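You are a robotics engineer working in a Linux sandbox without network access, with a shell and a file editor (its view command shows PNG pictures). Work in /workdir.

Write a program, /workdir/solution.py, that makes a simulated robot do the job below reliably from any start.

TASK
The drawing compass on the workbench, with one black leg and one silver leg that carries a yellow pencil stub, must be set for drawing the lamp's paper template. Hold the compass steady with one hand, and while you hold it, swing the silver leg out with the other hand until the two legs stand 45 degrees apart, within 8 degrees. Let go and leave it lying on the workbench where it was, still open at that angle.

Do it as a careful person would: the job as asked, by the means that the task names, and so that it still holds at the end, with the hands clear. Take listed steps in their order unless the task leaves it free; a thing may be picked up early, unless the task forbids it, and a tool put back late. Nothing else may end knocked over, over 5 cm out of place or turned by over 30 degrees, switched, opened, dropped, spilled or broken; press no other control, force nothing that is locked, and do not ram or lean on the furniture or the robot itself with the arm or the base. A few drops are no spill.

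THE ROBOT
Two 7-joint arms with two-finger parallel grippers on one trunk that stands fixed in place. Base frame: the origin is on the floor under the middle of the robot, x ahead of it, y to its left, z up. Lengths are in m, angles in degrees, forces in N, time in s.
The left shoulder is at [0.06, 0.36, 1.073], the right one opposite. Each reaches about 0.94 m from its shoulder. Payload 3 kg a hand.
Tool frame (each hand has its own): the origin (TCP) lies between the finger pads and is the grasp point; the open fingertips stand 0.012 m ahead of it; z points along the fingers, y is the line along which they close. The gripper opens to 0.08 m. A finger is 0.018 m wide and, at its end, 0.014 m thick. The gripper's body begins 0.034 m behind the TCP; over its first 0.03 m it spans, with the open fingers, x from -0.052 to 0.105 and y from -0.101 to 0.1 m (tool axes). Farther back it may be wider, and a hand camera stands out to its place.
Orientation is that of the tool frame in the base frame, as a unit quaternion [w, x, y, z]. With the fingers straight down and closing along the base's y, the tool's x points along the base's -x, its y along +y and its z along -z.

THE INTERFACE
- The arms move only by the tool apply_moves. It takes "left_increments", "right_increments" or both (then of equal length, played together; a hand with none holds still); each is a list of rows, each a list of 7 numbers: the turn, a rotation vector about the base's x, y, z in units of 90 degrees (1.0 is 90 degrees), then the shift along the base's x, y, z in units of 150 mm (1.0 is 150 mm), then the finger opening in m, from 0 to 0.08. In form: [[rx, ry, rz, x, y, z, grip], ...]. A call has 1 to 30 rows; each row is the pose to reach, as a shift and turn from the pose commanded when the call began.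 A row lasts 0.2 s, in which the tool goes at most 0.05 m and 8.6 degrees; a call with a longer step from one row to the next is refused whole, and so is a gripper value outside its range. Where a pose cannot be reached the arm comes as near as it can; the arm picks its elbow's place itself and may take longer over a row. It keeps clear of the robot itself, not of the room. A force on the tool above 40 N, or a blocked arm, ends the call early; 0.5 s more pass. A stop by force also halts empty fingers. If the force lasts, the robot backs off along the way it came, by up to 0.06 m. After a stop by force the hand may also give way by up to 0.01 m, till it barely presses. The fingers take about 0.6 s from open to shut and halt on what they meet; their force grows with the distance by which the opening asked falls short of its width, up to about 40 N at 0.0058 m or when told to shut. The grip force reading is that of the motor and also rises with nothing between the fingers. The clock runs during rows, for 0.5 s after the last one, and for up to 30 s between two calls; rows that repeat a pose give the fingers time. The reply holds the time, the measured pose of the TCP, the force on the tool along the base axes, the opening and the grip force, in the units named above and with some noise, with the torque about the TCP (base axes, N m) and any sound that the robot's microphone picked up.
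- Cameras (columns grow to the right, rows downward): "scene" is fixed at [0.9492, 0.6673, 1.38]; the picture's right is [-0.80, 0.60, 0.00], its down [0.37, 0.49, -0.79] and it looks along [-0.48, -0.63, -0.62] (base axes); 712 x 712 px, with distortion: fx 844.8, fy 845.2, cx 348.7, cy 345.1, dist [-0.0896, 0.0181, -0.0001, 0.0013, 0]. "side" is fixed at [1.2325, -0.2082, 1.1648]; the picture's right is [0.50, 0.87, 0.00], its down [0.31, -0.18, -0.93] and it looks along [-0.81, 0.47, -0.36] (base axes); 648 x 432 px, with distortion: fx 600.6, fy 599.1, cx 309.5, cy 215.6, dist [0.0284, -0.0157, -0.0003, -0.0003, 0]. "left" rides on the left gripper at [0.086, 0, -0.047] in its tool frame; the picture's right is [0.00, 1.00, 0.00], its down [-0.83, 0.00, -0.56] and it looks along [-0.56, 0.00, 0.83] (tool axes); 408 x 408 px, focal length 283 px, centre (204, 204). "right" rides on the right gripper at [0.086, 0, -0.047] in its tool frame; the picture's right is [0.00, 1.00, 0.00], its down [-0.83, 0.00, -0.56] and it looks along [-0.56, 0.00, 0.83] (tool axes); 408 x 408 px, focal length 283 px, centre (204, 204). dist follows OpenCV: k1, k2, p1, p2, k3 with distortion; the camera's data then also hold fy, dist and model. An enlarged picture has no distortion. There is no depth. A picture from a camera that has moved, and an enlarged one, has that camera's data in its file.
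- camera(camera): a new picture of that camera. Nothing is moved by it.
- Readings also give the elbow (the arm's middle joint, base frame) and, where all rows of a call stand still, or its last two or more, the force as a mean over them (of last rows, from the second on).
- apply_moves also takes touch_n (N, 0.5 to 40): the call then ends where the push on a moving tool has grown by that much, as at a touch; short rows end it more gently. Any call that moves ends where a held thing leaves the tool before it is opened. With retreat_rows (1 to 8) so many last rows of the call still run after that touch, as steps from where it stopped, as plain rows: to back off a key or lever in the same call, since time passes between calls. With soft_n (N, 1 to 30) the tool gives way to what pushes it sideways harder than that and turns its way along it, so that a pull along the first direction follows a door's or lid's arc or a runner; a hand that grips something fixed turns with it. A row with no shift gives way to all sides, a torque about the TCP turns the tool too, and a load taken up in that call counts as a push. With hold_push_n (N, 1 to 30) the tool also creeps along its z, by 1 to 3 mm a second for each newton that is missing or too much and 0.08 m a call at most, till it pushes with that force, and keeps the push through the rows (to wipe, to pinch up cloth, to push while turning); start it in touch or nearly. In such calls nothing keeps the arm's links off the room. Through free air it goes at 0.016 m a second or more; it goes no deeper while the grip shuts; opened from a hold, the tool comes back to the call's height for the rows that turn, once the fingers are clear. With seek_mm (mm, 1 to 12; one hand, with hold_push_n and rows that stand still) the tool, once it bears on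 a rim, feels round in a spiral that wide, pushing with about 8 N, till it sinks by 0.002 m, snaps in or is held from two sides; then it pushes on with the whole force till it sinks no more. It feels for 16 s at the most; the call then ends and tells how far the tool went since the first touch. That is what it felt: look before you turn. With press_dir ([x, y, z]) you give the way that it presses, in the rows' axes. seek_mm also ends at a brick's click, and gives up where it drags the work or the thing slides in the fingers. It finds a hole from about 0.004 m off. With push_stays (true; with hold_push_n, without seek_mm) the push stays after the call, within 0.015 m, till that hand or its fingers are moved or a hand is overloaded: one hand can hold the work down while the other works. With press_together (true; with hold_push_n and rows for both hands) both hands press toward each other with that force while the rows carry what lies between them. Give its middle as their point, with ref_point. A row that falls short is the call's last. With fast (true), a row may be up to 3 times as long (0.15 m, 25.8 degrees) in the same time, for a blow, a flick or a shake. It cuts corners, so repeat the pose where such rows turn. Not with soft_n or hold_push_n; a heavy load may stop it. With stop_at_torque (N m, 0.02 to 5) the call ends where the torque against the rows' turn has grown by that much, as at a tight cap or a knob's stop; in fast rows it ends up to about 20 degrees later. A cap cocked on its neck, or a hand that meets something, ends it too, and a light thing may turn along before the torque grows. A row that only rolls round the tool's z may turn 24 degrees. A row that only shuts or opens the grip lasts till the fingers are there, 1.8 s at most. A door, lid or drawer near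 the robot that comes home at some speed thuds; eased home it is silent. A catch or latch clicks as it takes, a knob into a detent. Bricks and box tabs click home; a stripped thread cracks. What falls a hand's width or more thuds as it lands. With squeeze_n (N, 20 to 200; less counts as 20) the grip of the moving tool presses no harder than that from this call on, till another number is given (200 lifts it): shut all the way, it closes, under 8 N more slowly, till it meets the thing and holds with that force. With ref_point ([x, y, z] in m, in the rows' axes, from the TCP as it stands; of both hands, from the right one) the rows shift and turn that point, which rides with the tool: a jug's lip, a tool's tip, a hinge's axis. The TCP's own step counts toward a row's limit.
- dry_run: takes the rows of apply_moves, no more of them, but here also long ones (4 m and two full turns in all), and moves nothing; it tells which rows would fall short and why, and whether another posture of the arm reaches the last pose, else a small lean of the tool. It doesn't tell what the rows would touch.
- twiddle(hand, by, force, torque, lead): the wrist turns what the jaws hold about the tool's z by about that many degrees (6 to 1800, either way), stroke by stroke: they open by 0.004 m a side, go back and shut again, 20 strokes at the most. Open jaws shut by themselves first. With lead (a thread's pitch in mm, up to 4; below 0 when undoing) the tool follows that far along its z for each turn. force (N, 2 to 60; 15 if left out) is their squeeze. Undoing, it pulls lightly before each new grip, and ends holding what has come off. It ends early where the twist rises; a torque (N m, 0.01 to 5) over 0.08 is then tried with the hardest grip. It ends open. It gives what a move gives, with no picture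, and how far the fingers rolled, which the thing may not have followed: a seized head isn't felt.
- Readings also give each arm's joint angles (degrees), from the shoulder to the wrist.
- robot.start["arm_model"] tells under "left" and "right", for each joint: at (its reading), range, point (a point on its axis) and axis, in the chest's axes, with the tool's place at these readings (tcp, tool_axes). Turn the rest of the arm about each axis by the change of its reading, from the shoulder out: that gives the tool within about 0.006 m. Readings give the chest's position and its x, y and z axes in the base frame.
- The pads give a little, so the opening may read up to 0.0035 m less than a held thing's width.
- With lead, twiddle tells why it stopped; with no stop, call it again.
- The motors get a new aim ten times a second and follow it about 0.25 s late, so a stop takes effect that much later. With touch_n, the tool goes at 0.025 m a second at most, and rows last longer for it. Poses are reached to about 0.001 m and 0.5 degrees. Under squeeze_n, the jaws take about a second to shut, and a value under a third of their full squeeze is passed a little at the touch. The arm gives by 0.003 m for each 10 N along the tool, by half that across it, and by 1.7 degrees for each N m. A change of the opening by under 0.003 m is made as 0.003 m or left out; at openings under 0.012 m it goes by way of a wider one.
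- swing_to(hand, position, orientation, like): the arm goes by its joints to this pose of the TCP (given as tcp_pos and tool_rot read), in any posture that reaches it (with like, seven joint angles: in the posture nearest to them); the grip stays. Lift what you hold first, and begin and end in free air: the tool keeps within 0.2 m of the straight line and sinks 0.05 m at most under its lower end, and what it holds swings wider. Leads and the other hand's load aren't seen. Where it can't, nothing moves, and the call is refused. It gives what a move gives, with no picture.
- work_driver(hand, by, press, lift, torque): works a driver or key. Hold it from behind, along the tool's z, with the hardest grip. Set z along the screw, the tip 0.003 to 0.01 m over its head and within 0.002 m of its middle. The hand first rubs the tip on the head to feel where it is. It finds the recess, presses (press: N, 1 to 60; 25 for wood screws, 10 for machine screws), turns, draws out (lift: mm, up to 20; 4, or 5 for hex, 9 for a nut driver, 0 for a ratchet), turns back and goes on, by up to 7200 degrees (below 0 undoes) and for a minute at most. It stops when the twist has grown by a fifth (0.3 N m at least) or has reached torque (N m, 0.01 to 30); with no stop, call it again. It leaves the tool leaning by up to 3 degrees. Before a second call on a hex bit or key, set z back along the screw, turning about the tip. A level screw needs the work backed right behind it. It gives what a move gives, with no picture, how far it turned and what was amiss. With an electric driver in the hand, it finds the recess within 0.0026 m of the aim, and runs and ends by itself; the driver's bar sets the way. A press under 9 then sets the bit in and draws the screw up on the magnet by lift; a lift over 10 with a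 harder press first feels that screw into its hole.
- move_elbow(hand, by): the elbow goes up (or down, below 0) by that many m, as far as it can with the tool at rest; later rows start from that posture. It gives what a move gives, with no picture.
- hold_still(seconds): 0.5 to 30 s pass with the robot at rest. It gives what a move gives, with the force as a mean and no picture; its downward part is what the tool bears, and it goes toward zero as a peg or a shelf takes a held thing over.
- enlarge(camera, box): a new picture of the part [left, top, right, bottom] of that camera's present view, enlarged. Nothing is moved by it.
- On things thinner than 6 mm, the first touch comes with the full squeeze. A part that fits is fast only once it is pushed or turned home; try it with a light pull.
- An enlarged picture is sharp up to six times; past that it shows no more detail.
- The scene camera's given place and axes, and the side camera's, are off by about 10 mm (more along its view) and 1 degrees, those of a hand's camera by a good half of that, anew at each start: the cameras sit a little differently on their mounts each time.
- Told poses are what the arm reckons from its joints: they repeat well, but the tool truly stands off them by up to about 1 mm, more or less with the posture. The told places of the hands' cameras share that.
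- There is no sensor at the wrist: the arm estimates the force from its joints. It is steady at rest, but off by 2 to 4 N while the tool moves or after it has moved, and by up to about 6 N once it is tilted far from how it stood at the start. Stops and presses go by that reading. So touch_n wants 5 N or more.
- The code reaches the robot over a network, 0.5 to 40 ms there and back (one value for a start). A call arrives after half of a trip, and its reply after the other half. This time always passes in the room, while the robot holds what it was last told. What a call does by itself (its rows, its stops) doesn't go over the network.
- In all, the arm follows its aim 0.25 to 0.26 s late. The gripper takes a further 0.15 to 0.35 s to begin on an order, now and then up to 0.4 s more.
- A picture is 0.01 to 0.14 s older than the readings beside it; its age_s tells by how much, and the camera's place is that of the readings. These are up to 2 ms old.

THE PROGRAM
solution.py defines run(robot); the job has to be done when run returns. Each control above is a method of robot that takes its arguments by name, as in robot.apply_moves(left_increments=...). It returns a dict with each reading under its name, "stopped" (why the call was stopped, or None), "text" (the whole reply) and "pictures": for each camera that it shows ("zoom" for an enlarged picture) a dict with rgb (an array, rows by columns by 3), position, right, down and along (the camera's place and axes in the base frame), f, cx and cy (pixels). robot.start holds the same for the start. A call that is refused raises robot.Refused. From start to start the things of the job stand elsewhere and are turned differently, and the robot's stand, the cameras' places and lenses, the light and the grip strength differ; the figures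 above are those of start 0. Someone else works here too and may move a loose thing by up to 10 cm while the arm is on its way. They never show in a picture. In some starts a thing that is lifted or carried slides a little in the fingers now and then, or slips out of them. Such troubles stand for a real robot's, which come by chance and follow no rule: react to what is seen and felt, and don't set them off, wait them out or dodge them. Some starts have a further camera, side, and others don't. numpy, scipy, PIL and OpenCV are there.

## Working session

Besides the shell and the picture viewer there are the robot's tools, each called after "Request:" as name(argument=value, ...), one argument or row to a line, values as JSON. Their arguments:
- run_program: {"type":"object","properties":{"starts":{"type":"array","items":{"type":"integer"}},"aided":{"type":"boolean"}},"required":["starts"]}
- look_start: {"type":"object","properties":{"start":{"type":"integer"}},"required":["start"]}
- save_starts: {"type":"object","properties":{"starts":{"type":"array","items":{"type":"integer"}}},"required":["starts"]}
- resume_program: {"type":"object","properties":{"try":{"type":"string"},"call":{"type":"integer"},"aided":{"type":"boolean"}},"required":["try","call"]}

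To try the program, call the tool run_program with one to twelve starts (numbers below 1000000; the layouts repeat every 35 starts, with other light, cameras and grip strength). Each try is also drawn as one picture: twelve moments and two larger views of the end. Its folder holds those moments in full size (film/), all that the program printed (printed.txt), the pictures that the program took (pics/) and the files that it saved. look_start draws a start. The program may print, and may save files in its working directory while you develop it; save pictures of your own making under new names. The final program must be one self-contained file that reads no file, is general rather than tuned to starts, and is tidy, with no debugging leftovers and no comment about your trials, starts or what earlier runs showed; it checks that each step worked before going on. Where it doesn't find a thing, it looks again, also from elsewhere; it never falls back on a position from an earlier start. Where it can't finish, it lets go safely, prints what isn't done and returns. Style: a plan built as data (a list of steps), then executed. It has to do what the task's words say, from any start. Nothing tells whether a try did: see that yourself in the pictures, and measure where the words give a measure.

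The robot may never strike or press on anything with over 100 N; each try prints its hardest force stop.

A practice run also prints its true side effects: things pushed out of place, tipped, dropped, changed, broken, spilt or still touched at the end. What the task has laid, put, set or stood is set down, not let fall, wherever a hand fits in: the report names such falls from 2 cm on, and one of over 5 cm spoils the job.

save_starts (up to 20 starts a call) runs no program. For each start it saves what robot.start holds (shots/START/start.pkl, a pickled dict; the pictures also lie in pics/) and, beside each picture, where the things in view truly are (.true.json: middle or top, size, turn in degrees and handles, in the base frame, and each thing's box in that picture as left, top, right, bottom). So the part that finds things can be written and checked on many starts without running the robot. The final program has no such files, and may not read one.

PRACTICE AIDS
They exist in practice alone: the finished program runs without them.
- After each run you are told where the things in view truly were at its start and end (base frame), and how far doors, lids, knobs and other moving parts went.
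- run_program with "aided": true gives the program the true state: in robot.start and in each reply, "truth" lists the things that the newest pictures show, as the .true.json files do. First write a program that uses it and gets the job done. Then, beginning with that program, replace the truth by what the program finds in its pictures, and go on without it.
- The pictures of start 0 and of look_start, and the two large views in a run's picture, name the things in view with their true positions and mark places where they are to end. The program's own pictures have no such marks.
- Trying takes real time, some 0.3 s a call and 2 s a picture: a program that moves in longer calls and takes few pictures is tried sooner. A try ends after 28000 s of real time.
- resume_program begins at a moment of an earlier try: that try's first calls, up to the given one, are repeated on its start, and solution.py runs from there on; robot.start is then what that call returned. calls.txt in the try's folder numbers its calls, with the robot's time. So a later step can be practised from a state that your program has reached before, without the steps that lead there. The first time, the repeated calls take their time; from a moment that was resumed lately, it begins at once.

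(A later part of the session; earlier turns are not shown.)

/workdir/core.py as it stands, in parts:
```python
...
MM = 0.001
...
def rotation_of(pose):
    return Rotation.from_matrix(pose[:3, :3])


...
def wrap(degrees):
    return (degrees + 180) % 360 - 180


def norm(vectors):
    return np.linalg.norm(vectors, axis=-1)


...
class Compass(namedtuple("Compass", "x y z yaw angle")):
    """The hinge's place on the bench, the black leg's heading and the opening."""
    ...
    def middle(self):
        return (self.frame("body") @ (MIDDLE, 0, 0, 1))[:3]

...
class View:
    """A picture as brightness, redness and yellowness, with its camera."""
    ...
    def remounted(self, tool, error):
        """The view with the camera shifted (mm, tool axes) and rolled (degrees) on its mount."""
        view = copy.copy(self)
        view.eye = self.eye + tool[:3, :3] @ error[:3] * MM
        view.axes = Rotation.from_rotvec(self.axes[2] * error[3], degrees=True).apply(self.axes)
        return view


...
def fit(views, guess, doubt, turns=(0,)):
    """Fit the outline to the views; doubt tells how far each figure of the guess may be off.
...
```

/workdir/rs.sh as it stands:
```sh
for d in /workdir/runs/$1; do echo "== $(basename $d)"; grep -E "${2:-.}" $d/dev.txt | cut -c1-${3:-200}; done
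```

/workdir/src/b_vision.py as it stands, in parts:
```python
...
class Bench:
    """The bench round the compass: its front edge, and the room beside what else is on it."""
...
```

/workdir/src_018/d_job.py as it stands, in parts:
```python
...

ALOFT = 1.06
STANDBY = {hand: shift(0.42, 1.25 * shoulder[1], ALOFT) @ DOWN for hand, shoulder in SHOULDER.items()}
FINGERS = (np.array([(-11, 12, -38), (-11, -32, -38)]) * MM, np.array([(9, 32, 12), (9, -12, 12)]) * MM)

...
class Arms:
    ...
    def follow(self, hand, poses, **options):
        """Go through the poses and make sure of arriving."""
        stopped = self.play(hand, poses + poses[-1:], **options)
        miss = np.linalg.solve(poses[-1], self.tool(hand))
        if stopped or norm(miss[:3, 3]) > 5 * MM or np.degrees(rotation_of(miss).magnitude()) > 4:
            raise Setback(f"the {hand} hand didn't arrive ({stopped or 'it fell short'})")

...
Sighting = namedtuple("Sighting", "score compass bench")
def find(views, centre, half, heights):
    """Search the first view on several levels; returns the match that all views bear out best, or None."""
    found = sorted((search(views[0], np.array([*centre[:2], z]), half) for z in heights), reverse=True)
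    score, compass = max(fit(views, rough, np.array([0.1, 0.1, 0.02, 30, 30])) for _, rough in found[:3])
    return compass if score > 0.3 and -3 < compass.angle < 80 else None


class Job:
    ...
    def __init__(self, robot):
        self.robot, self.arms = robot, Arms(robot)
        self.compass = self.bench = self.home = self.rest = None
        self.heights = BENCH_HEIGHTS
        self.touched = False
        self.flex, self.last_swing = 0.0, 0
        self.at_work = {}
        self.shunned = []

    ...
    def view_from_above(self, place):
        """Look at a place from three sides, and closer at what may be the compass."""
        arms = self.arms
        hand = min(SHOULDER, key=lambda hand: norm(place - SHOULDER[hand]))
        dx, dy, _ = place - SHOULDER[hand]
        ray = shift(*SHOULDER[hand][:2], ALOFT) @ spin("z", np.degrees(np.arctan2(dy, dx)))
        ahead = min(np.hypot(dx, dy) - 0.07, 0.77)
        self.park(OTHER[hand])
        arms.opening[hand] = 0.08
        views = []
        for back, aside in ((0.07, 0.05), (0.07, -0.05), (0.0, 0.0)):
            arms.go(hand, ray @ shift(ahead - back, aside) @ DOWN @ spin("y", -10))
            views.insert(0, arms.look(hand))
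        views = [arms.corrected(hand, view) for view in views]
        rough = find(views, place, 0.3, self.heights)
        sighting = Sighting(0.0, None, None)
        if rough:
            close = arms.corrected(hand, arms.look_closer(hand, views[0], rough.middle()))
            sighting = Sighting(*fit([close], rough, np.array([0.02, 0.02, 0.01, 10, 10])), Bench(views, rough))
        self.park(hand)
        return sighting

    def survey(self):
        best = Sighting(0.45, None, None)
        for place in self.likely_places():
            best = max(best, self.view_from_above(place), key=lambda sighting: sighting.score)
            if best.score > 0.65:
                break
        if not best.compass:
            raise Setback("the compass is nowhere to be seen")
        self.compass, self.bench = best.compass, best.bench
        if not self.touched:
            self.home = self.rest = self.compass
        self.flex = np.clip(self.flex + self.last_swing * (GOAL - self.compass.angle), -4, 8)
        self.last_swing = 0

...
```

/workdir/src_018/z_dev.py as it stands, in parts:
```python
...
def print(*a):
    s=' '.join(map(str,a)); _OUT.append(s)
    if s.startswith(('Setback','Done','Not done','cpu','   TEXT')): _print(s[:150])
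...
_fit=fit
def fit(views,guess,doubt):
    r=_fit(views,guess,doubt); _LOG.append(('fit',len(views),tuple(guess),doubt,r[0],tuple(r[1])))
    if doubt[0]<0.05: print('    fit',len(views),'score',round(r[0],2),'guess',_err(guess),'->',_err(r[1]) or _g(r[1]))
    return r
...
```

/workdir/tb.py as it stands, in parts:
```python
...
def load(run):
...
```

```bash
cd /workdir && cat > tz2.py <<'E'
import sys,glob,pickle
from core import *
def e(t,c):
    return [*(c.middle()-t.middle())*1e3,wrap(c.yaw-t.yaw),c.angle-t.angle]
def f(v): return ' '.join('%5.1f'%x for x in v)
def surveys(pat):
    for run in sorted(glob.glob('runs/'+pat)):
        L=pickle.load(open(run+'/log.pkl','rb'))
        for i,x in enumerate(L):
            if x[0]=='pic' and x[1]=='zoom' and x[3]:
                looks=[j for j in range(i) if L[j][0]=='look'][-3:][::-1]
                err=L[looks[0]][5]; tool=L[looks[0]][2]
                V=[View(L[j-1][2]).remounted(tool,err) for j in looks]
                rough=[Compass(*L[j][2]) for j in range(looks[0],i) if L[j][0]=='fit']
                yield dict(run=run[5:],truth=Compass(*x[3]),views=V,close=View(x[2]).remounted(tool,err),guess=Compass(*L[i+1][2]),roughs=rough)
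if __name__=='__main__':
    out=[]
    for s in surveys(sys.argv[1]):
        t=s['truth']; T=(0,-4,4,-8,8,13)
        r=[fit([s['close']],s['guess'],np.array([0.02,0.02,0.01,10,10]),(k,)) for k in T]
        out.append((s['run'],tuple(t),tuple(s['guess']),[(a,tuple(b)) for a,b in r]))
        print('%-12s'%s['run'],'g',f(e(t,s['guess'])[2:]),'|','|'.join('%.2f %s'%(a,f(e(t,b)[2:])) for a,b in r),flush=True)
    pickle.dump(out,open('pics/tz2.pkl','wb'))
E
timeout 570 python tz2.py '01[678]_*'
```

```text
016_start108 g   1.1   0.0   0.1 | 0.90   6.9  -0.0   0.0|0.90   6.9  -0.0   0.0|0.90   6.9  -0.0   0.0|0.90   6.9  -0.0   0.0|0.90   6.9  -0.0   0.0|0.90   6.9  -0.0   0.0
016_start108 g  -1.0  -0.3   0.3 | 0.95   5.6  -0.4  -0.0|0.95   5.6  -0.4  -0.0|0.95   5.6  -0.4  -0.0|0.95   5.6  -0.4  -0.0|0.95   5.6  -0.4  -0.0|0.95   5.6  -0.4  -0.0
016_start108 g  -0.9   0.6  -0.1 | 0.97   1.6   0.4   0.1|0.97   1.6   0.4   0.1|0.97   1.6   0.4   0.1|0.97   1.6   0.4   0.1|0.97   1.6   0.4   0.1|0.97   1.6   0.4   0.1
016_start108 g   0.1   0.1  -0.0 | 0.97   6.9  -0.0  -0.9|0.97   6.9  -0.0  -0.9|0.97   6.9  -0.0  -0.9|0.97   6.9  -0.0  -0.9|0.97   6.9  -0.0  -0.9|0.97   6.9  -0.0  -0.9
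016_start143 g  -4.9  -0.4   0.3 | 0.85   0.0  -0.6   0.2|0.85   0.0  -0.6   0.2|0.85   0.0  -0.6   0.2|0.85   0.0  -0.6   0.2|0.85   0.0  -0.6   0.2|0.85   0.0  -0.6   0.2
016_start143 g  -3.9  -0.2  -0.4 | 0.94  -2.0  -0.4   0.1|0.94  -2.0  -0.4   0.1|0.94  -2.0  -0.4   0.1|0.94  -2.0  -0.4   0.1|0.94  -2.0  -0.4   0.1|0.94  -2.0  -0.4   0.1
016_start143 g  -2.8   0.1   0.6 | 0.93   1.2  -0.2  -0.3|0.93   1.2  -0.2  -0.3|0.93   1.2  -0.2  -0.3|0.93   1.2  -0.2  -0.3|0.93   1.2  -0.2  -0.3|0.93   1.2  -0.2  -0.3
016_start35  g   2.0  -0.6  -0.0 | 0.93   3.9  -0.7  -0.3|0.93   3.9  -0.7  -0.3|0.93   3.9  -0.7  -0.3|0.76   3.8  -2.5  -2.1|0.93   3.9  -0.7  -0.3|0.93   3.9  -0.7  -0.3
016_start35  g   2.6  -0.9  -0.6 | 0.95   3.5  -0.9  -0.5|0.95   3.5  -0.9  -0.5|0.95   3.5  -0.9  -0.5|0.95   3.1  -0.9  -0.5|0.95   3.5  -0.9  -0.5|0.95   3.5  -0.9  -0.5
016_start36  g  -0.2   0.2  -0.2 | 0.96   2.8   0.5   0.2|0.96   2.8   0.5   0.2|0.96   2.8   0.5   0.2|0.65   1.1  -2.5  -3.2|0.96   2.8   0.5   0.2|0.96   2.8   0.5   0.2
016_start36  g   0.5   0.8  -0.3 | 0.96   2.5   1.0   0.1|0.96   2.5   1.0   0.1|0.96   2.5   1.0   0.1|0.96   2.5   1.0   0.1|0.96   2.5   1.0   0.1|0.96   2.1   1.0   0.1
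016_start37  g   0.8   0.1   0.1 | 0.98   1.3   0.1   0.2|0.98   1.3   0.1   0.2|0.98   1.3   0.1   0.2|0.98   1.3   0.1   0.2|0.98   1.3   0.1   0.2|0.98   1.3   0.1   0.2
016_start37  g  -2.1  -0.1   0.1 | 0.93   1.7  -0.2  -0.1|0.93   1.7  -0.2  -0.1|0.93   1.7  -0.2  -0.1|0.93   1.7  -0.2  -0.1|0.93   1.7  -0.2  -0.1|0.93   1.7  -0.2  -0.1
016_start38  g -11.3   0.7   0.5 | 0.89   1.9   0.5  -0.0|0.89   1.9   0.5  -0.0|0.89   1.9   0.5  -0.0|0.89   1.9   0.5  -0.0|0.89   1.9   0.5  -0.0|0.89   1.9   0.5  -0.0
016_start38  g  -1.4   0.7  -0.5 | 0.86  -2.3   0.6   0.1|0.86  -2.3   0.6   0.1|0.86  -2.3   0.6   0.1|0.86  -2.3   0.6   0.1|0.86  -2.3   0.6   0.1|0.86  -2.3   0.6   0.1
016_start38  g  -8.2   1.0   1.4 | 0.85   0.6   0.7  -0.6|0.85   0.6   0.7  -0.6|0.85   0.6   0.7  -0.6|0.85   0.7   0.7  -0.6|0.85   0.6   0.7  -0.6|0.87   0.6   0.7  -0.6
016_start39  g  -1.6   0.1  -0.1 | 0.98   0.2  -0.0   0.1|0.98   0.2  -0.0   0.1|0.98   0.2  -0.0   0.1|0.98   0.2  -0.0   0.1|0.98   0.2  -0.0   0.1|0.98   0.2  -0.0   0.1
016_start39  g  -2.6  -0.1  -0.0 | 0.97   0.6  -0.2   0.1|0.97   0.6  -0.2   0.1|0.97   0.6  -0.2   0.1|0.97   0.6  -0.2   0.1|0.97   0.6  -0.2   0.1|0.97   0.6  -0.2   0.1
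016_start39  g  -2.9   0.1  -0.3 | 0.98   0.4   0.1  -0.2|0.98   0.4   0.1  -0.2|0.98   0.4   0.1  -0.2|0.98   0.4   0.1  -0.2|0.98   0.4   0.1  -0.2|0.98   0.4   0.1  -0.2
016_start40  g   0.9  -0.4   0.3 | 0.80   2.6   1.4   1.7|0.90   3.3  -0.2   0.1|0.80   2.6   1.4   1.7|0.64   2.1  -2.6  -2.3|0.80   2.6   1.4   1.8|0.80   2.8   1.5   1.9
016_start40  g   2.0  -0.6   0.2 | 0.87   0.9   0.3   0.9|0.95   2.5  -0.3   0.3|0.81   0.9   0.8   1.4|0.95   2.7  -0.3   0.3|0.84   1.1   1.1   1.7|0.83   1.5   1.4   2.0
016_start41  g   3.3  -0.2  -1.7 | 0.69  -1.9  -0.2  -0.7|0.69  -1.9  -0.2  -0.7|0.69  -1.9  -0.2  -0.7|0.55  -0.2  -6.2  -6.3|0.54  -0.2   4.1   4.1|0.54  -0.2   4.1   4.1
016_start41  g   0.4  -0.5   0.2 | 0.81  -1.2  -0.1  -0.2|0.81  -1.2  -0.1  -0.2|0.81  -1.2  -0.1  -0.2|0.59  -0.9  -7.3  -7.4|0.81  -1.2  -0.1  -0.1|0.60  -0.9   3.2   3.2
016_start42  g  -1.6  -0.2   0.4 | 0.92   0.3  -0.2  -0.1|0.92   0.3  -0.2  -0.1|0.92   0.3  -0.2  -0.1|0.65   1.1  -2.5  -2.6|0.92   0.3  -0.2  -0.1|0.92   0.3  -0.2  -0.1
016_start42  g  -0.3   0.6   0.6 | 0.97  -0.5   0.7  -0.2|0.97  -0.5   0.7  -0.2|0.97  -0.5   0.7  -0.2|0.97  -0.5   0.7  -0.2|0.97  -0.5   0.7  -0.2|0.97  -0.5   0.7  -0.2
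016_start43  g  -2.5   0.4   1.1 | 0.98   0.3   0.4   0.1|0.98   0.3   0.4   0.1|0.98   0.3   0.4   0.1|0.98   0.3   0.4   0.1|0.98   0.3   0.4   0.1|0.98   0.3   0.4   0.1
016_start43  g  -3.7   0.3   1.0 | 0.98   0.2   0.3   0.1|0.98   0.2   0.3   0.1|0.98   0.2   0.3   0.1|0.98   0.2   0.3   0.1|0.98   0.2   0.3   0.1|0.98   0.2   0.3   0.1
016_start43  g  -1.9   0.2   0.8 | 0.98  -0.1   0.1   0.2|0.98  -0.1   0.1   0.2|0.98  -0.1   0.1   0.2|0.98  -0.1   0.1   0.2|0.98  -0.1   0.1   0.2|0.98  -0.1   0.1   0.2
016_start73  g   0.2  -0.1   0.2 | 0.88   2.1  -0.3   0.2|0.88   2.1  -0.3   0.2|0.88   2.1  -0.3   0.2|0.88   2.1  -0.3   0.2|0.88   2.1  -0.3   0.2|0.88   2.1  -0.3   0.2
016_start73  g  -1.4  -0.2  -0.2 | 0.94   1.7  -0.4   0.1|0.94   1.7  -0.4   0.1|0.94   1.7  -0.4   0.1|0.94   1.7  -0.4   0.1|0.94   1.7  -0.4   0.1|0.94   1.7  -0.4   0.1
016_start73  g   0.0   0.0  -0.2 | 0.92   5.4  -0.3  -0.8|0.92   5.4  -0.3  -0.8|0.92   5.4  -0.3  -0.8|0.92   5.4  -0.3  -0.8|0.92   5.4  -0.3  -0.8|0.92   5.4  -0.3  -0.8
017_start44  g  -3.1   1.3   0.8 | 0.76   2.2   2.2   1.7|0.76   2.2   2.2   1.7|0.76   2.2   2.2   1.7|0.62   1.6  -3.0  -3.3|0.72   2.3   3.4   3.1|0.63   2.6   5.8   5.7
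017_start44  g  -4.6   1.1   1.3 | 0.77   1.1   2.1   1.5|0.77   1.1   2.1   1.5|0.77   1.1   2.1   1.5|0.77   1.1   2.1   1.5|0.73   1.6   3.1   2.6|0.67   1.9   5.8   5.3
017_start45  g  -0.3   0.2   0.4 | 0.80   0.9   0.4   0.5|0.80   0.9   0.4   0.5|0.80   0.9   0.4   0.5|0.57   2.1  -6.3  -6.5|0.80   0.9   0.4   0.5|0.59   2.5   4.7   4.7
017_start45  g  -1.3   0.3   0.0 | 0.90   1.2   0.4   0.4|0.90   1.2   0.4   0.4|0.90   1.2   0.4   0.4|0.90   1.2   0.4   0.4|0.90   1.2   0.4   0.4|0.67   2.3   4.4   4.5
017_start46  g  -3.7  -0.1  -0.0 | 0.75  -0.8  -0.2  -0.3|0.75  -0.8  -0.2  -0.3|0.75  -0.8  -0.2  -0.3|0.53  -0.6  -5.9  -6.5|0.75  -0.8  -0.2  -0.3|0.75  -0.8  -0.2  -0.3
017_start46  g  -1.5  -0.5   0.7 | 0.76  -1.1  -0.5   0.1|0.76  -1.1  -0.5   0.1|0.76  -1.1  -0.5   0.1|0.65  -1.2  -2.3  -2.0|0.76  -1.1  -0.5   0.1|0.76  -1.1  -0.5   0.1
017_start47  g  -0.4  -0.0  -0.0 | 0.59   2.5  -0.4   0.6|0.59   2.5  -0.4   0.6|0.64   1.7   0.5   0.8|0.55   1.5 -12.9 -12.8|0.60   2.8   3.8   4.6|0.59   2.7   4.5   5.2
017_start47  g  -1.4  -0.2   0.0 | 0.48   2.4  -0.7   0.6|0.48   2.4  -0.7   0.6|0.49   2.2  -0.6   0.7|0.53   2.8 -12.4 -12.5|0.52   3.2   4.7   5.2|0.52   3.1   4.7   5.3
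017_start47  g  -0.3  -0.2  -0.1 | 0.51   0.1  -0.4   1.6|0.51   0.1  -0.4   1.6|0.51   0.0  -0.4   1.6|0.55   2.9 -13.5 -13.2|0.52   3.7   4.9   5.0|0.48   5.2   5.5   5.8
017_start47  g  -0.1  -0.2   2.1 | 0.82   1.6  -0.4   0.4|0.82   1.6  -0.4   0.4|0.78   4.0   2.3   3.6|0.62  -7.9 -12.5 -12.7|0.78   4.1   2.3   3.7|0.70   3.4   6.9   8.1
017_start47  g  -2.1   0.1   0.3 | 0.83   2.4   2.5   2.2|0.95   2.2   0.4   0.0|0.83   2.5   2.5   2.2|0.95   2.2   0.4   0.0|0.83   2.4   2.5   2.2|0.83   2.5   2.5   2.2
017_start47  g  -1.3   0.4  -0.2 | 0.73   9.8  -0.2  -0.5|0.73   9.8  -0.2  -0.6|0.73   9.8  -0.2  -0.5|0.73   9.8  -0.2  -0.6|0.68   5.1   5.3   5.2|0.67   5.7   5.3   5.1
017_start48  g  -1.2   0.2  -0.3 | 0.85   1.6   0.1  -0.1|0.73   1.4  -1.7  -2.1|0.85   1.6   0.1  -0.1|0.67   2.1  -3.6  -4.0|0.85   1.6   0.1  -0.1|0.85   1.6   0.1  -0.1
017_start48  g  -0.6   0.9   1.0 | 0.89   1.2   1.0  -0.1|0.76   0.4  -1.0  -2.3|0.89   1.2   1.0  -0.1|0.72   0.5  -3.8  -5.0|0.89   1.2   1.0  -0.1|0.89   1.2   1.0  -0.1
017_start49  g  -1.4   0.5  -0.3 | 0.91  -0.0   0.4  -0.2|0.91  -0.0   0.4  -0.2|0.91  -0.0   0.4  -0.2|0.58  -1.8  -5.5  -7.2|0.91  -0.0   0.4  -0.2|0.91  -0.0   0.4  -0.2
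017_start49  g  -2.1   0.6   0.3 | 0.91  -0.8   0.5  -0.1|0.91  -0.8   0.5  -0.1|0.91  -0.8   0.5  -0.1|0.70  -1.2  -1.4  -2.1|0.91  -0.8   0.5  -0.1|0.91  -0.8   0.5  -0.1
017_start50  g   0.3  -0.6   1.0 | 0.85   1.4  -0.5   0.1|0.67  -1.8  -0.6  -2.3|0.85   1.4  -0.5   0.1|0.67  -1.6  -0.6  -2.3|0.85   1.4  -0.5   0.1|0.63  -1.2   2.6   3.0
017_start50  g  -1.2  -0.2   0.2 | 0.90   1.4  -0.3  -0.4|0.72  -9.5  -0.8  -1.3|0.90   1.4  -0.3  -0.4|0.77 -10.0  -1.0  -1.4|0.90   1.4  -0.3  -0.4|0.64  -6.0   4.0   3.8
017_start50  g  -3.0   0.2   0.8 | 0.89   1.4  -0.1  -0.3|0.77  -8.8  -0.2  -1.5|0.89   1.4  -0.1  -0.3|0.77  -8.6  -0.2  -1.5|0.89   1.4  -0.1  -0.3|0.66  -6.6   3.8   3.5
017_start51  g  -1.5  -1.0  -0.9 | 0.83   2.9  -0.4   0.5|0.83   3.4  -0.7   0.2|0.76   2.6   1.2   2.1|0.71   2.4 -15.0 -14.1|0.75   2.7   1.2   2.2|0.64   3.0   3.6   4.7
017_start51  g   0.1  -0.3   0.4 | 0.92   1.8  -0.1  -0.0|0.92   1.8  -0.1  -0.0|0.82   1.2   1.6   1.7|0.92   1.8  -0.1  -0.0|0.80   1.3   1.7   1.9|0.68   2.0   4.8   5.0
017_start52  g  -3.4  -0.3   0.8 | 0.66  -1.9  -0.4  -0.8|0.59  -2.5  -5.0  -6.2|0.66  -1.9  -0.4  -0.8|0.58  -2.4  -5.0  -6.3|0.64  -2.6  -0.2  -0.7|0.52  -0.6   0.8   0.8
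017_start52  g  -3.2  -0.5   0.4 | 0.80  -1.7  -0.9  -1.0|0.70  -1.1  -5.1  -5.2|0.80  -1.7  -0.9  -1.0|0.70  -1.0  -5.4  -5.4|0.79  -1.7  -0.9  -1.0|0.71  -4.4  -0.3  -0.4
017_start53  g   0.2   0.4   0.9 | 0.71   0.5   0.1   0.1|0.71   0.5   0.1   0.1|0.62   2.6   3.9   5.0|0.61  -5.8 -11.2 -12.4|0.62   2.6   3.9   4.9|0.62   2.5   3.9   4.9
017_start53  g   0.5   0.3   0.2 | 0.86   0.6   0.1   0.1|0.86   0.6   0.1   0.1|0.68   4.0   3.9   4.4|0.86   0.6   0.1   0.1|0.67   4.0   4.0   4.5|0.67   4.4   4.0   4.6
017_start54  g  -3.2  -0.5   0.1 | 0.79   1.9   1.2   1.9|0.79   1.8   1.2   1.9|0.79   1.9   1.2   1.9|0.62  -1.0  -5.0  -5.4|0.79   1.8   1.2   1.9|0.79   1.9   1.2   1.9
017_start54  g  -4.5   0.0   0.6 | 0.84   1.0   1.2   1.6|0.84   1.0   1.2   1.5|0.84   1.0   1.2   1.6|0.84   0.8   1.1   1.4|0.84   1.1   1.2   1.6|0.84   1.2   1.2   1.6
017_start55  g  -0.6  -0.0   0.5 | 0.85  -0.9   0.0  -0.0|0.85  -0.9   0.0  -0.0|0.85  -0.9   0.0  -0.0|0.62  -1.6  -6.2  -6.7|0.85  -0.9   0.0  -0.0|0.82  -0.9   0.5   0.4
017_start55  g  -2.3   0.0   1.3 | 0.87  -0.8  -0.1  -0.1|0.87  -0.8  -0.1  -0.1|0.87  -0.8  -0.1  -0.1|0.69  -0.9  -5.5  -5.5|0.87  -0.8  -0.1  -0.1|0.87  -0.8  -0.1  -0.1
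018_start56  g  -2.2  -0.1   0.1 | 0.91   0.7  -0.2   0.0|0.91   0.7  -0.2   0.0|0.91   0.7  -0.2   0.0|0.67   0.4  -3.0  -2.8|0.91   0.7  -0.2   0.0|0.91   0.7  -0.2   0.0
018_start56  g  -2.7   0.3   0.7 | 0.95  -0.7   0.1  -0.0|0.95  -0.7   0.1  -0.0|0.95  -0.7   0.1  -0.0|0.95  -0.6   0.1  -0.0|0.95  -0.7   0.1  -0.0|0.95  -0.7   0.1  -0.0
018_start57  g  -0.3   0.1   0.1 | 0.97   2.8   0.2   0.2|0.97   2.8   0.2   0.2|0.97   2.8   0.2   0.2|0.66   1.8  -1.3  -1.5|0.97   2.8   0.2   0.2|0.97   2.8   0.2   0.2
018_start57  g   1.2   0.3   0.2 | 0.97   2.8   0.4   0.1|0.97   2.8   0.4   0.1|0.97   2.8   0.4   0.1|0.97   2.8   0.4   0.1|0.98   2.8   0.4   0.1|0.97   2.8   0.4   0.1
018_start58  g  -0.5   0.3   0.5 | 0.96   1.9   0.3  -0.0|0.96   1.9   0.3  -0.0|0.96   1.9   0.3  -0.0|0.96   1.9   0.3  -0.0|0.96   1.9   0.3  -0.0|0.96   1.9   0.3  -0.0
018_start58  g  -1.1   0.4   0.8 | 0.97   1.6   0.3   0.1|0.97   1.6   0.3   0.1|0.97   1.6   0.3   0.1|0.97   1.6   0.3   0.1|0.97   1.6   0.3   0.1|0.97   1.6   0.3   0.1
018_start59  g   0.1  -1.0  -0.1 | 0.77   2.6   1.2   2.0|0.77   2.6   1.2   2.0|0.77   2.6   1.2   2.0|0.64   1.5 -12.4 -11.8|0.77   2.6   1.2   2.0|0.77   2.6   1.2   2.0
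018_start59  g  -1.1  -0.1   0.2 | 0.84   1.9   1.6   1.9|0.84   1.9   1.6   1.9|0.84   1.9   1.6   1.9|0.87   2.2  -0.1   0.1|0.84   1.9   1.6   1.9|0.83   2.0   1.6   1.9
018_start60  g   2.0   0.3   1.3 | 0.87   3.8   0.1   0.1|0.77   1.1  -3.0  -3.6|0.87   3.8   0.1   0.1|0.77   1.1  -3.0  -3.6|0.87   3.8   0.1   0.1|0.70   1.3   1.9   1.9
018_start60  g   3.6   0.4   1.3 | 0.92   3.9   0.1   0.1|0.73  -7.7   0.2  -0.8|0.92   3.9   0.1   0.1|0.67  -1.4  -3.7  -3.9|0.92   3.9   0.1   0.1|0.69   1.1   2.2   2.2
018_start61  g   1.6   1.4   0.7 | 0.91   0.1   1.3   0.2|0.91   0.1   1.3   0.2|0.91   0.1   1.3   0.2|0.59  -3.2  -8.6 -11.1|0.75  -0.5   3.4   2.7|0.74   0.0   5.0   4.5
018_start61  g   0.1   0.5   0.7 | 0.94  -0.5   0.5   0.1|0.94  -0.5   0.5   0.1|0.94  -0.5   0.5   0.1|0.94  -0.5   0.5   0.1|0.71  -1.1   1.6   1.3|0.68  -0.6   4.7   4.5
018_start62  g   0.3  -0.6   0.3 | 0.81  -0.0  -0.8  -0.7|0.81  -0.0  -0.8  -0.7|0.81  -0.0  -0.8  -0.7|0.62   0.6  -5.4  -5.5|0.81  -0.0  -0.8  -0.7|0.81  -0.0  -0.8  -0.7
018_start62  g  -1.4  -0.9   0.5 | 0.83  -0.4  -1.0  -0.8|0.83  -0.4  -1.0  -0.8|0.83  -0.4  -1.0  -0.8|0.68   0.7  -5.9  -5.6|0.83  -0.4  -1.0  -0.8|0.83  -0.4  -1.0  -0.8
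018_start63  g  -2.3   0.7   1.1 | 0.87  -0.6   0.2   0.3|0.83  -0.6   0.2   0.3|0.76   0.1   3.3   3.4|0.62  -3.3 -13.0 -13.6|0.76   0.0   3.3   3.4|0.66  -0.0   7.4   7.2
018_start63  g  -1.9   0.3   0.5 | 0.68   0.2   0.2   0.3|0.68   0.2   0.2   0.3|0.68   0.2   0.2   0.3|0.67   0.2   0.2   0.3|0.56   1.5   3.2   3.6|0.48   1.2   5.5   5.7
018_start64  g  -1.1   0.1  -0.0 | 0.98   1.8  -0.0   0.1|0.98   1.8  -0.0   0.1|0.98   1.8  -0.0   0.1|0.98   1.8  -0.0   0.1|0.98   1.8  -0.0   0.1|0.98   1.8  -0.0   0.1
018_start64  g  -1.7   0.0   0.4 | 0.96   1.4  -0.2  -0.1|0.96   1.4  -0.2  -0.1|0.96   1.4  -0.2  -0.1|0.96   1.4  -0.2  -0.1|0.96   1.4  -0.2  -0.1|0.96   1.4  -0.2  -0.1
018_start65  g  -0.5  -0.1   1.0 | 0.91   1.0  -0.1   0.2|0.91   1.0  -0.1   0.2|0.91   1.0  -0.1   0.2|0.55  -4.2 -14.4 -16.5|0.91   1.0  -0.1   0.2|0.72   0.2   1.6   2.0
018_start65  g   0.4   0.1   1.1 | 0.98   0.9   0.1   0.3|0.98   0.9   0.1   0.3|0.98   0.9   0.1   0.3|0.98   0.9   0.1   0.3|0.98   0.9   0.1   0.3|0.98   0.5   0.4   0.6
018_start66  g   1.4   0.7   1.2 | 0.89   1.3   0.4   0.3|0.89   1.3   0.4   0.3|0.89   1.3   0.4   0.3|0.56 -11.3 -12.8 -15.1|0.75   1.4   2.1   2.2|0.76   1.5   2.1   2.3
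018_start66  g   1.5   0.1   1.0 | 0.85   2.6   0.1   0.4|0.85   2.6   0.1   0.4|0.85   2.6   0.1   0.4|0.85   2.6   0.1   0.4|0.85   2.6   0.1   0.4|0.69   3.4   1.6   1.9
018_start67  g  -2.8  -0.0  -0.0 | 0.94   0.5  -0.3   0.1|0.94   0.5  -0.3   0.1|0.94   0.5  -0.3   0.1|0.94   0.5  -0.3   0.1|0.94   0.5  -0.3   0.1|0.94   0.5  -0.3   0.1
018_start67  g  -2.9   0.6   0.8 | 0.85   0.2   0.2   0.1|0.85   0.2   0.2   0.1|0.85   0.2   0.2   0.1|0.85   0.2   0.2   0.1|0.85   0.2   0.2   0.1|0.85   0.2   0.2   0.1
```

```bash
cd /workdir && sh rs.sh '017_start47' '.' 220; tail -40 runs/017_start47/calls.txt | cut -c1-220 | head -0; grep -n "" runs/017_start47/calls.txt | sed -n 50,75p | cut -c1-250
```

```text
== 017_start47
    fit 1 score 0.64 guess [1.4, 2.3, -0.4, -0.0, -0.0] -> [-0.0, 1.0, 1.7, 0.5, 0.8]
    fit 1 score 0.53 guess [1.8, 2.7, -1.4, -0.2, 0.0] -> [-0.6, 0.3, 2.8, -12.4, -12.5]
    fit 1 score 0.55 guess [0.9, 1.9, -0.3, -0.2, -0.1] -> [-0.2, -0.3, 2.9, -13.5, -13.2]
    fit 1 score 0.82 guess [1.8, -3.1, -0.1, -0.2, 2.1] -> [-0.3, -1.0, 1.6, -0.4, 0.4]
survey (0.723 -0.109 7 12) err [-0.3, -1.0, 1.6, -0.4, 0.4] edge 0.63 0.0 inside 0.087 things 6684 t 170.4
plan [('take', 'l:body:out14'), ('slide', 'l:body:out14', '(0.683 -0.149 -33 12)'), ('take', 'r:leg:out19'), ('swing', 'r:leg:out19'), ('leave', 'left'), ('slide', 'r:leg:out19', '(0.723 -0.109 7 45)'), ('leave', 'right'
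    fit 1 score 0.64 guess [-0.3, -1.0, 1.6, -0.4, 0.4] -> [-0.1, -0.2, 1.6, -0.6, 0.3]
    feel -0.5
    fit 1 score 0.6 guess [-0.1, -0.2, 1.1, -0.6, 0.3] -> [0.5, -0.2, 1.1, -0.6, 0.2]
    shut 0.0053
  take l:body:out14 t=190.1 w=0.0053,0.08 g=33.6,0.2 Mz=0.06,-0.05 true=(0.727 -0.109 6 12) err=[-3.5, 0.2, 1.1, 0.4, 0.2]
  slide l:body:out14 (0.683 -0.149 -33 12) t=195.4 w=0.0053,0.08 g=33.4,0.0 Mz=-0.09,-0.02 true=(0.685 -0.151 -33 12) err=[-2.9, 0.7, 1.1, -0.4, 0.2]
    fit 1 score 0.81 guess [-2.9, 0.7, 1.1, -0.4, 0.2] -> [3.3, -1.0, 1.1, 0.3, -0.4]
    feel -1.0
    shut 0.0057
  take r:leg:out19 t=214.7 w=0.0053,0.0057 g=34.4,34.4 Mz=-0.05,-0.06 true=(0.686 -0.151 -33 12) err=[2.4, -1.6, 1.1, 0.3, -0.3]
    lead 23.6 t=216.9 w=0.006,0.0064 g=34.3,34.0 Mz=-0.72,0.53 true=(0.681 -0.156 -38 13) err=[3.1, 9.4, 1.1, 5.3, 10.5]
    lead 33.6 t=219.0 w=0.0062,0.0069 g=33.7,33.7 Mz=-0.63,0.52 true=(0.680 -0.155 -39 21) err=[4.6, 12.9, 1.1, 6.3, 12.4]
    lead 42.5 t=221.2 w=0.0062,0.0071 g=34.3,34.2 Mz=-0.69,0.66 true=(0.681 -0.154 -39 30) err=[6.4, 13.2, 1.1, 6.3, 13.0]
    lead 50.5 t=223.3 w=0.0062,0.0071 g=33.8,34.1 Mz=-0.66,0.49 true=(0.681 -0.154 -39 38) err=[8.3, 12.9, 1.1, 6.3, 12.8]
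    lead 55.7 t=225.4 w=0.006,0.0069 g=34.4,33.6 Mz=-0.65,0.6 true=(0.683 -0.153 -38 43) err=[9.6, 10.9, 1.1, 5.3, 12.3]
Setback: the right hand didn't arrive (it fell short).
retreat [('leave', 'left'), ('carry', 'r:leg:out19', '(0.698 -0.151 -34 56)'), ('leave', 'right')]
  leave left t=237.1 w=0.0154,0.0057 g=0.1,33.7 Mz=-0.09,0.08 true=(0.684 -0.153 -35 44) err=[-2.1, -0.5, 1.1, 1.3, 12.2]
    lead 55.7 t=238.2 w=0.0154,0.0057 g=0.1,33.9 Mz=-0.1,-0.04 true=(0.684 -0.153 -35 44) err=[-2.1, -0.5, 11.1, 1.3, 12.2]
  slide r:leg:out19 (0.698 -0.151 -34 56) t=239.5 w=0.0154,0.0057 g=0.1,33.7 Mz=-0.09,0.08 true=(0.698 -0.153 -35 44) err=[-1.3, 0.0, 11.1, 1.3, 12.2]
  carry r:leg:out19 (0.698 -0.151 -34 56) t=241.3 w=0.0154,0.0057 g=0.0,34.6 Mz=-0.08,0.02 true=(0.699 -0.154 -35 44) err=[-2.7, 0.3, 1.1, 1.3, 12.2]
  leave right t=251.5 w=0.0154,0.0237 g=0.0,0.0 Mz=-0.18,-0.01 true=(0.699 -0.154 -35 44) err=[-2.7, 0.3, 1.1, 1.3, 12.2]
    fit 1 score 0.95 guess [-0.1, 2.8, -2.1, 0.1, 0.3] -> [-1.2, 0.4, 2.2, 0.4, 0.0]
survey (0.699 -0.152 325 44) err [-1.2, 0.4, 2.2, 0.4, 0.0] edge 0.631 0.0 inside 0.04 things 7034 t 266.2
plan [('take', 'r:leg:out8'), ('slide', 'r:leg:out8', '(0.723 -0.109 7 45)'), ('leave', 'right')]
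    fit 1 score 0.9 guess [-1.2, 0.4, 2.2, 0.4, 0.0] -> [3.8, -2.8, 2.2, -0.1, -0.9]
    feel -1.9
    fit 1 score 0.97 guess [3.8, -2.8, 0.3, -0.1, -0.9] -> [1.1, -0.7, 0.2, 0.3, -0.5]
    shut 0.0057
  take r:leg:out8 t=283.7 w=0.0154,0.0057 g=0.1,34.3 Mz=-0.03,-0.16 true=(0.700 -0.152 -34 44) err=[1.6, -1.5, 0.2, -0.7, -0.5]
  slide r:leg:out8 (0.723 -0.109 7 45) t=289.1 w=0.0154,0.0057 g=0.0,34.1 Mz=-0.02,-0.11 true=(0.721 -0.109 7 44) err=[1.8, -0.3, 0.2, -0.4, -0.5]
  leave right t=300.9 w=0.0154,0.0237 g=0.0,0.0 Mz=-0.03,0.01 true=(0.721 -0.108 7 44) err=[1.7, -1.3, 0.2, -0.4, -0.5]
    fit 1 score 0.73 guess [1.9, 2.1, -1.3, 0.4, -0.2] -> [-4.1, 1.1, 9.8, -0.2, -0.5]
survey (0.717 -0.107 7 43) err [-4.1, 1.1, 9.8, -0.2, -0.5] edge 0.63 0.0 inside 0.073 things 8026 t 316.1
plan []
Done: the compass lies in its place, open at 43 degrees.
cpu 115
50:50 136.8 s camera
51:51 138.5 s apply_moves
52:52 138.5 s camera
53:53 150.1 s apply_moves
54:54 152.4 s apply_moves
55:55 152.5 s camera
56:56 154.4 s apply_moves
57:57 154.5 s camera
58:58 156.1 s apply_moves
59:59 156.1 s camera
60:60 165.0 s enlarge
61:61 170.4 s apply_moves
62:62 178.4 s apply_moves
63:63 178.4 s camera
64:64 181.8 s apply_moves
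65:65 184.6 s apply_moves
66:66 185.5 s apply_moves
67:67 187.0 s apply_moves
68:68 188.2 s apply_moves
69:69 190.1 s apply_moves
70:70 190.1 s dry_run
71:71 195.4 s apply_moves
72:72 202.3 s apply_moves
73:73 203.2 s apply_moves
74:74 203.2 s camera
75:75 206.6 s apply_moves
```

```bash
cd /workdir && cat > tz3.py <<'E'
from tz2 import *
R=[]
for s in surveys(sys.argv[1]):
    t=s['truth']
    r=[fit([s['close']],s['guess'],np.array([0.02,0.02,dz,10,10])) for dz in (0.01,0.002,0.0014,0.001)]
    R.append([[0,*e(t,s['guess'])]]+[[a,*e(t,b)] for a,b in r])
R=np.array(R); np.set_printoptions(suppress=True,precision=2)
print(R.mean(0)); print(R.std(0)); print(R.min(0)); print(R.max(0))
E
timeout 500 python tz3.py '01[678]_*'
```

```text
[[ 0.    1.34  0.42 -1.17  0.08  0.36]
 [ 0.87  0.15 -0.05  1.3   0.16  0.17]
 [ 0.86  0.89  0.18 -0.03  0.19  0.25]
 [ 0.86  1.14  0.24 -0.47  0.21  0.29]
 [ 0.85  1.32  0.27 -0.77  0.21  0.3 ]]
[[0.   1.75 2.04 2.23 0.48 0.57]
 [0.1  1.98 1.59 2.01 0.66 0.66]
 [0.11 1.61 1.65 1.91 0.66 0.66]
 [0.11 1.6  1.68 2.04 0.65 0.68]
 [0.11 1.6  1.72 2.12 0.65 0.68]]
[[  0.    -5.48  -3.54 -11.27  -1.    -1.71]
 [  0.48  -5.16  -3.27  -2.27  -1.04  -0.98]
 [  0.46  -4.02  -3.32  -9.33  -1.03  -1.05]
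 [  0.48  -4.13  -3.35 -10.19  -1.02  -1.14]
 [  0.49  -4.23  -3.39 -10.74  -1.01  -1.18]]
[[0.   6.41 4.68 3.61 1.37 2.1 ]
 [0.98 4.8  3.54 9.79 2.48 2.17]
 [0.98 4.93 3.85 3.8  2.61 2.45]
 [0.98 5.07 3.98 3.75 2.61 2.46]
 [0.98 5.18 4.08 3.7  2.6  2.46]]
```

```bash
cd /workdir && python - <<'E'
s=open('src/d_job.py').read()
def rep(a,b):
    global s
    assert s.count(a)==1,a
    s=s.replace(a,b)
rep('''    score, compass = max(fit(views, rough, np.array([0.1, 0.1, 0.02, 30, 30])) for _, rough in found[:3])
''','''    score, compass = max(fit(views, rough, np.array([0.1, 0.1, 0.02, 30, 30]), (0, -4, 4, -8, 8, 13))
                         for _, rough in found[:3])
''')
rep('''            sighting = Sighting(*fit([close], rough, np.array([0.02, 0.02, 0.01, 10, 10])), Bench(views, rough))
''','''            score, fine = fit([close], rough, np.array([0.02, 0.02, 0.01, 10, 10]))
            sighting = Sighting(score, Compass(*np.mean([rough, fine], 0)), Bench(views, rough))
''')
rep("if best.score > 0.65:","if best.score > 0.55:")
rep("best = Sighting(0.45, None, None)","best = Sighting(0.4, None, None)")
rep("self.flex, self.last_swing = 0.0, 0","self.flex, self.last_swing = 1.0, 0")
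rep('''        if stopped or norm(miss[:3, 3]) > 5 * MM or np.degrees(rotation_of(miss).magnitude()) > 4:
''','''        leeway = 5 * MM + GIVE * options.get("touch_n", 0)
        if stopped or norm(miss[:3, 3]) > leeway or np.degrees(rotation_of(miss).magnitude()) > 4:
''')
rep('''ALOFT = 1.06
''','''ALOFT = 1.06
GIVE = 0.15 * MM    # of an arm, for each N across the tool
''')
open('src/d_job.py','w').write(s)
s=open('src/z_dev.py').read()
rep('''def fit(views,guess,doubt):
    r=_fit(views,guess,doubt);''','''def fit(views,guess,doubt,*a):
    r=_fit(views,guess,doubt,*a);''')
open('src/z_dev.py','w').write(s)
E
sh mk.sh; python -c "import solution"
```

```text
(no output)
```

Request:
run_program(
  starts=[68,69,47,50,62,178,213,248,74,78,70,71],
  aided=true,
)

```text
start 68: the program ran to its end; ended at 127 s after 61 calls; force stops 0; side effects: none; picture: runs/019_start68/film.png
truly, at the start (base frame, m): drawing compass middle [0.79, 0.087, 0.786], turned -46.0 degrees; compass leg middle [0.783, 0.059, 0.786], turned to 12.0 degrees (shut 0.0, open 75.0)
truly, at the end (base frame, m): drawing compass middle [0.797, 0.086, 0.786], turned -45.0 degrees; compass leg middle [0.748, 0.053, 0.786], turned to 47.4 degrees (shut 0.0, open 75.0)
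truly, parts that move: compass leg turns from 0 (shut) to 75 (open) degrees: 12 at the start, 12 to 48 on the way, 47.4 at the end
Done: the compass lies in its place, open at 49 degrees.
cpu 31

start 69: the program ran to its end; ended at 131 s after 61 calls; force stops 0; side effects: none; picture: runs/019_start69/film.png
truly, at the start (base frame, m): drawing compass middle [0.727, 0.151, 0.786], turned -176.0 degrees; compass leg middle [0.71, 0.174, 0.786], turned to 12.0 degrees (shut 0.0, open 75.0)
truly, at the end (base frame, m): drawing compass middle [0.727, 0.15, 0.786], turned -175.0 degrees; compass leg middle [0.733, 0.208, 0.786], turned to 46.1 degrees (shut 0.0, open 75.0)
truly, parts that move: compass leg turns from 0 (shut) to 75 (open) degrees: 12 at the start, 12 to 46.1 on the way, 46.1 at the end
Done: the compass lies in its place, open at 46 degrees.
cpu 31

start 47: the program ran to its end; ended at 133 s after 62 calls; force stops 0; side effects: none; picture: runs/019_start47/film.png
truly, at the start (base frame, m): drawing compass middle [0.723, -0.108, 0.786], turned 7.0 degrees; compass leg middle [0.741, -0.13, 0.786], turned to 12.0 degrees (shut 0.0, open 75.0)
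truly, at the end (base frame, m): drawing compass middle [0.721, -0.105, 0.786], turned 6.0 degrees; compass leg middle [0.718, -0.161, 0.786], turned to 43.9 degrees (shut 0.0, open 75.0)
truly, parts that move: compass leg turns from 0 (shut) to 75 (open) degrees: 12 at the start, 12 to 43.9 on the way, 43.9 at the end
Done: the compass lies in its place, open at 44 degrees.
cpu 31

start 50: the program ran to its end; ended at 153 s after 67 calls; force stops 0; side effects: none; picture: runs/019_start50/film.png
truly, at the start (base frame, m): drawing compass middle [0.706, -0.105, 0.786], turned 142.0 degrees; compass leg middle [0.709, -0.077, 0.786], turned to 12.0 degrees (shut 0.0, open 75.0); pipe lamp body middle [1.008, 0.36, 0.836], turned -114.0 degrees; small powder cup middle [1.023, 0.228, 0.796], turned -90.0 degrees
truly, at the end (base frame, m): drawing compass middle [0.703, -0.106, 0.786], turned 141.0 degrees; compass leg middle [0.748, -0.068, 0.786], turned to 46.4 degrees (shut 0.0, open 75.0)
truly, parts that move: compass leg turns from 0 (shut) to 75 (open) degrees: 12 at the start, 11.5 to 47.1 on the way, 46.4 at the end
Done: the compass lies in its place, open at 47 degrees.
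cpu 49

start 62: the program ran to its end; ended at 135 s after 63 calls; force stops 0; side effects: none; picture: runs/019_start62/film.png
truly, at the start (base frame, m): drawing compass middle [0.708, -0.095, 0.786], turned -169.0 degrees; compass leg middle [0.689, -0.074, 0.786], turned to 12.0 degrees (shut 0.0, open 75.0); pipe lamp body middle [0.958, 0.31, 0.836], turned -114.0 degrees; small powder cup middle [0.973, 0.178, 0.796], turned -90.0 degrees
truly, at the end (base frame, m): drawing compass middle [0.712, -0.094, 0.786], turned -170.0 degrees; compass leg middle [0.712, -0.036, 0.786], turned to 45.9 degrees (shut 0.0, open 75.0)
truly, parts that move: compass leg turns from 0 (shut) to 75 (open) degrees: 12 at the start, 12 to 45.9 on the way, 45.9 at the end; kitchen scale tare button slides from 0 (shut) to 2 (open) mm: -0 at the start, -0 to -0 on the way, -0 at the end
Done: the compass lies in its place, open at 46 degrees.
cpu 30

start 178: the program ran to its end; ended at 203 s after 86 calls; force stops 0; side effects: none; picture: runs/019_start178/film.png
truly, at the start (base frame, m): drawing compass middle [0.855, -0.02, 0.786], turned -103.0 degrees; compass leg middle [0.828, -0.029, 0.784], turned to 12.0 degrees (shut 0.0, open 75.0)
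truly, at the end (base frame, m): drawing compass middle [0.879, -0.017, 0.786], turned -104.0 degrees; compass leg middle [0.827, 0.004, 0.784], turned to 44.3 degrees (shut 0.0, open 75.0)
truly, parts that move: compass leg turns from 0 (shut) to 75 (open) degrees: 12 at the start, 12 to 44.3 on the way, 44.3 at the end
Done: the compass lies in its place, open at 44 degrees.
cpu 55

start 213: the program ran to its end; ended at 256 s after 107 calls; force stops 0; side effects: none; picture: runs/019_start213/film.png
truly, at the start (base frame, m): drawing compass middle [0.855, -0.02, 0.786], turned -103.0 degrees; compass leg middle [0.828, -0.029, 0.784], turned to 12.0 degrees (shut 0.0, open 75.0)
truly, at the end (base frame, m): drawing compass middle [0.876, -0.02, 0.786], turned -104.0 degrees; compass leg middle [0.824, 0.001, 0.784], turned to 43.3 degrees (shut 0.0, open 75.0)
truly, parts that move: compass leg turns from 0 (shut) to 75 (open) degrees: 12 at the start, 12 to 43.3 on the way, 43.3 at the end
Setback: the right hand didn't arrive (stopped in row 2 (right hand): the held thing left the tool; the commanded pose is now the measured one).
Done: the compass lies in its place, open at 44 degrees.
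cpu 71

start 248: the program ran to its end; ended at 1272 s after 627 calls; force stops 0; side effects: compass on the floor; compass was pushed out of place; compass was dropped, not set down; picture: runs/019_start248/film.png
truly, at the start (base frame, m): drawing compass middle [0.855, -0.02, 0.786], turned -103.0 degrees; compass leg middle [0.828, -0.029, 0.784], turned to 12.0 degrees (shut 0.0, open 75.0)
truly, at the end (base frame, m): drawing compass middle [0.742, 0.222, 0.006], turned 79.0 degrees; compass leg middle [0.8, 0.191, 0.006], turned to 54.6 degrees (shut 0.0, open 75.0)
truly, parts that move: compass leg turns from 0 (shut) to 75 (open) degrees: 12 at the start, 12 to 54.6 on the way, 54.6 at the end
   TEXT ['heard: thud, thud']
Setback: the compass has slipped out of the fingers.
Setback: the compass isn't where it should be.
Setback: the compass isn't where it should be.
Setback: the compass isn't where it should be.
Setback: the compass isn't where it should be.
Setback: the compass isn't where it should be.
Setback: the compass isn't where it should be.
Setback: the compass isn't where it should be.
Setback: the compass is nowhere to be seen.
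Not done: the compass isn't seen lying in its place, open at 45 degrees.
cpu 434

start 74: the program ran to its end; ended at 174 s after 82 calls; force stops 0; side effects: none; picture: runs/019_start74/film.png
truly, at the start (base frame, m): drawing compass middle [0.858, 0.051, 0.786], turned -84.0 degrees; compass leg middle [0.836, 0.033, 0.786], turned to 12.0 degrees (shut 0.0, open 75.0)
truly, at the end (base frame, m): drawing compass middle [0.856, 0.05, 0.786], turned -87.0 degrees; compass leg middle [0.799, 0.057, 0.786], turned to 45.8 degrees (shut 0.0, open 75.0)
truly, parts that move: compass leg turns from 0 (shut) to 75 (open) degrees: 12 at the start, 11.8 to 45.8 on the way, 45.8 at the end
Done: the compass lies in its place, open at 46 degrees.
cpu 38

start 78: the program ran to its end; ended at 181 s after 82 calls; force stops 0; side effects: none; picture: runs/019_start78/film.png
truly, at the start (base frame, m): drawing compass middle [0.82, -0.017, 0.786], turned 99.0 degrees; compass leg middle [0.842, 0.001, 0.786], turned to 12.0 degrees (shut 0.0, open 75.0); pipe lamp body middle [1.008, 0.31, 0.836], turned -114.0 degrees; teaspoon middle [0.98, -0.115, 0.787], turned -8.0 degrees; pencil middle [0.86, -0.535, 0.784], turned 4.0 degrees; paper sheet middle [1.005, -0.35, 0.78], its own corners [[0.897, -0.204, 0.78], [0.903, -0.5, 0.78], [1.112, -0.497, 0.78], [1.107, -0.2, 0.78]], 100% lying open; small powder cup middle [1.023, 0.178, 0.796], turned -90.0 degrees
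truly, at the end (base frame, m): drawing compass middle [0.817, -0.017, 0.786], turned 90.0 degrees; compass leg middle [0.873, -0.027, 0.786], turned to 45.4 degrees (shut 0.0, open 75.0)
truly, parts that move: compass leg turns from 0 (shut) to 75 (open) degrees: 12 at the start, 11.6 to 45.4 on the way, 45.4 at the end
Done: the compass lies in its place, open at 46 degrees.
cpu 38

start 70: the program ran to its end; ended at 141 s after 63 calls; force stops 0; side effects: none; picture: runs/019_start70/film.png
truly, at the start (base frame, m): drawing compass middle [0.766, 0.197, 0.786], turned -155.0 degrees; compass leg middle [0.743, 0.213, 0.786], turned to 12.0 degrees (shut 0.0, open 75.0)
truly, at the end (base frame, m): drawing compass middle [0.774, 0.195, 0.786], turned -153.0 degrees; compass leg middle [0.758, 0.252, 0.786], turned to 46.9 degrees (shut 0.0, open 75.0)
truly, parts that move: compass leg turns from 0 (shut) to 75 (open) degrees: 12 at the start, 12 to 46.9 on the way, 46.9 at the end
Done: the compass lies in its place, open at 47 degrees.
cpu 32

start 71: the program ran to its end; ended at 131 s after 61 calls; force stops 0; side effects: none; picture: runs/019_start71/film.png
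truly, at the start (base frame, m): drawing compass middle [0.833, 0.11, 0.786], turned -62.0 degrees; compass leg middle [0.819, 0.086, 0.786], turned to 12.0 degrees (shut 0.0, open 75.0)
truly, at the end (base frame, m): drawing compass middle [0.838, 0.109, 0.786], turned -61.0 degrees; compass leg middle [0.783, 0.09, 0.786], turned to 46.3 degrees (shut 0.0, open 75.0)
truly, parts that move: compass leg turns from 0 (shut) to 75 (open) degrees: 12 at the start, 12 to 47 on the way, 46.3 at the end
Done: the compass lies in its place, open at 46 degrees.
cpu 33
```

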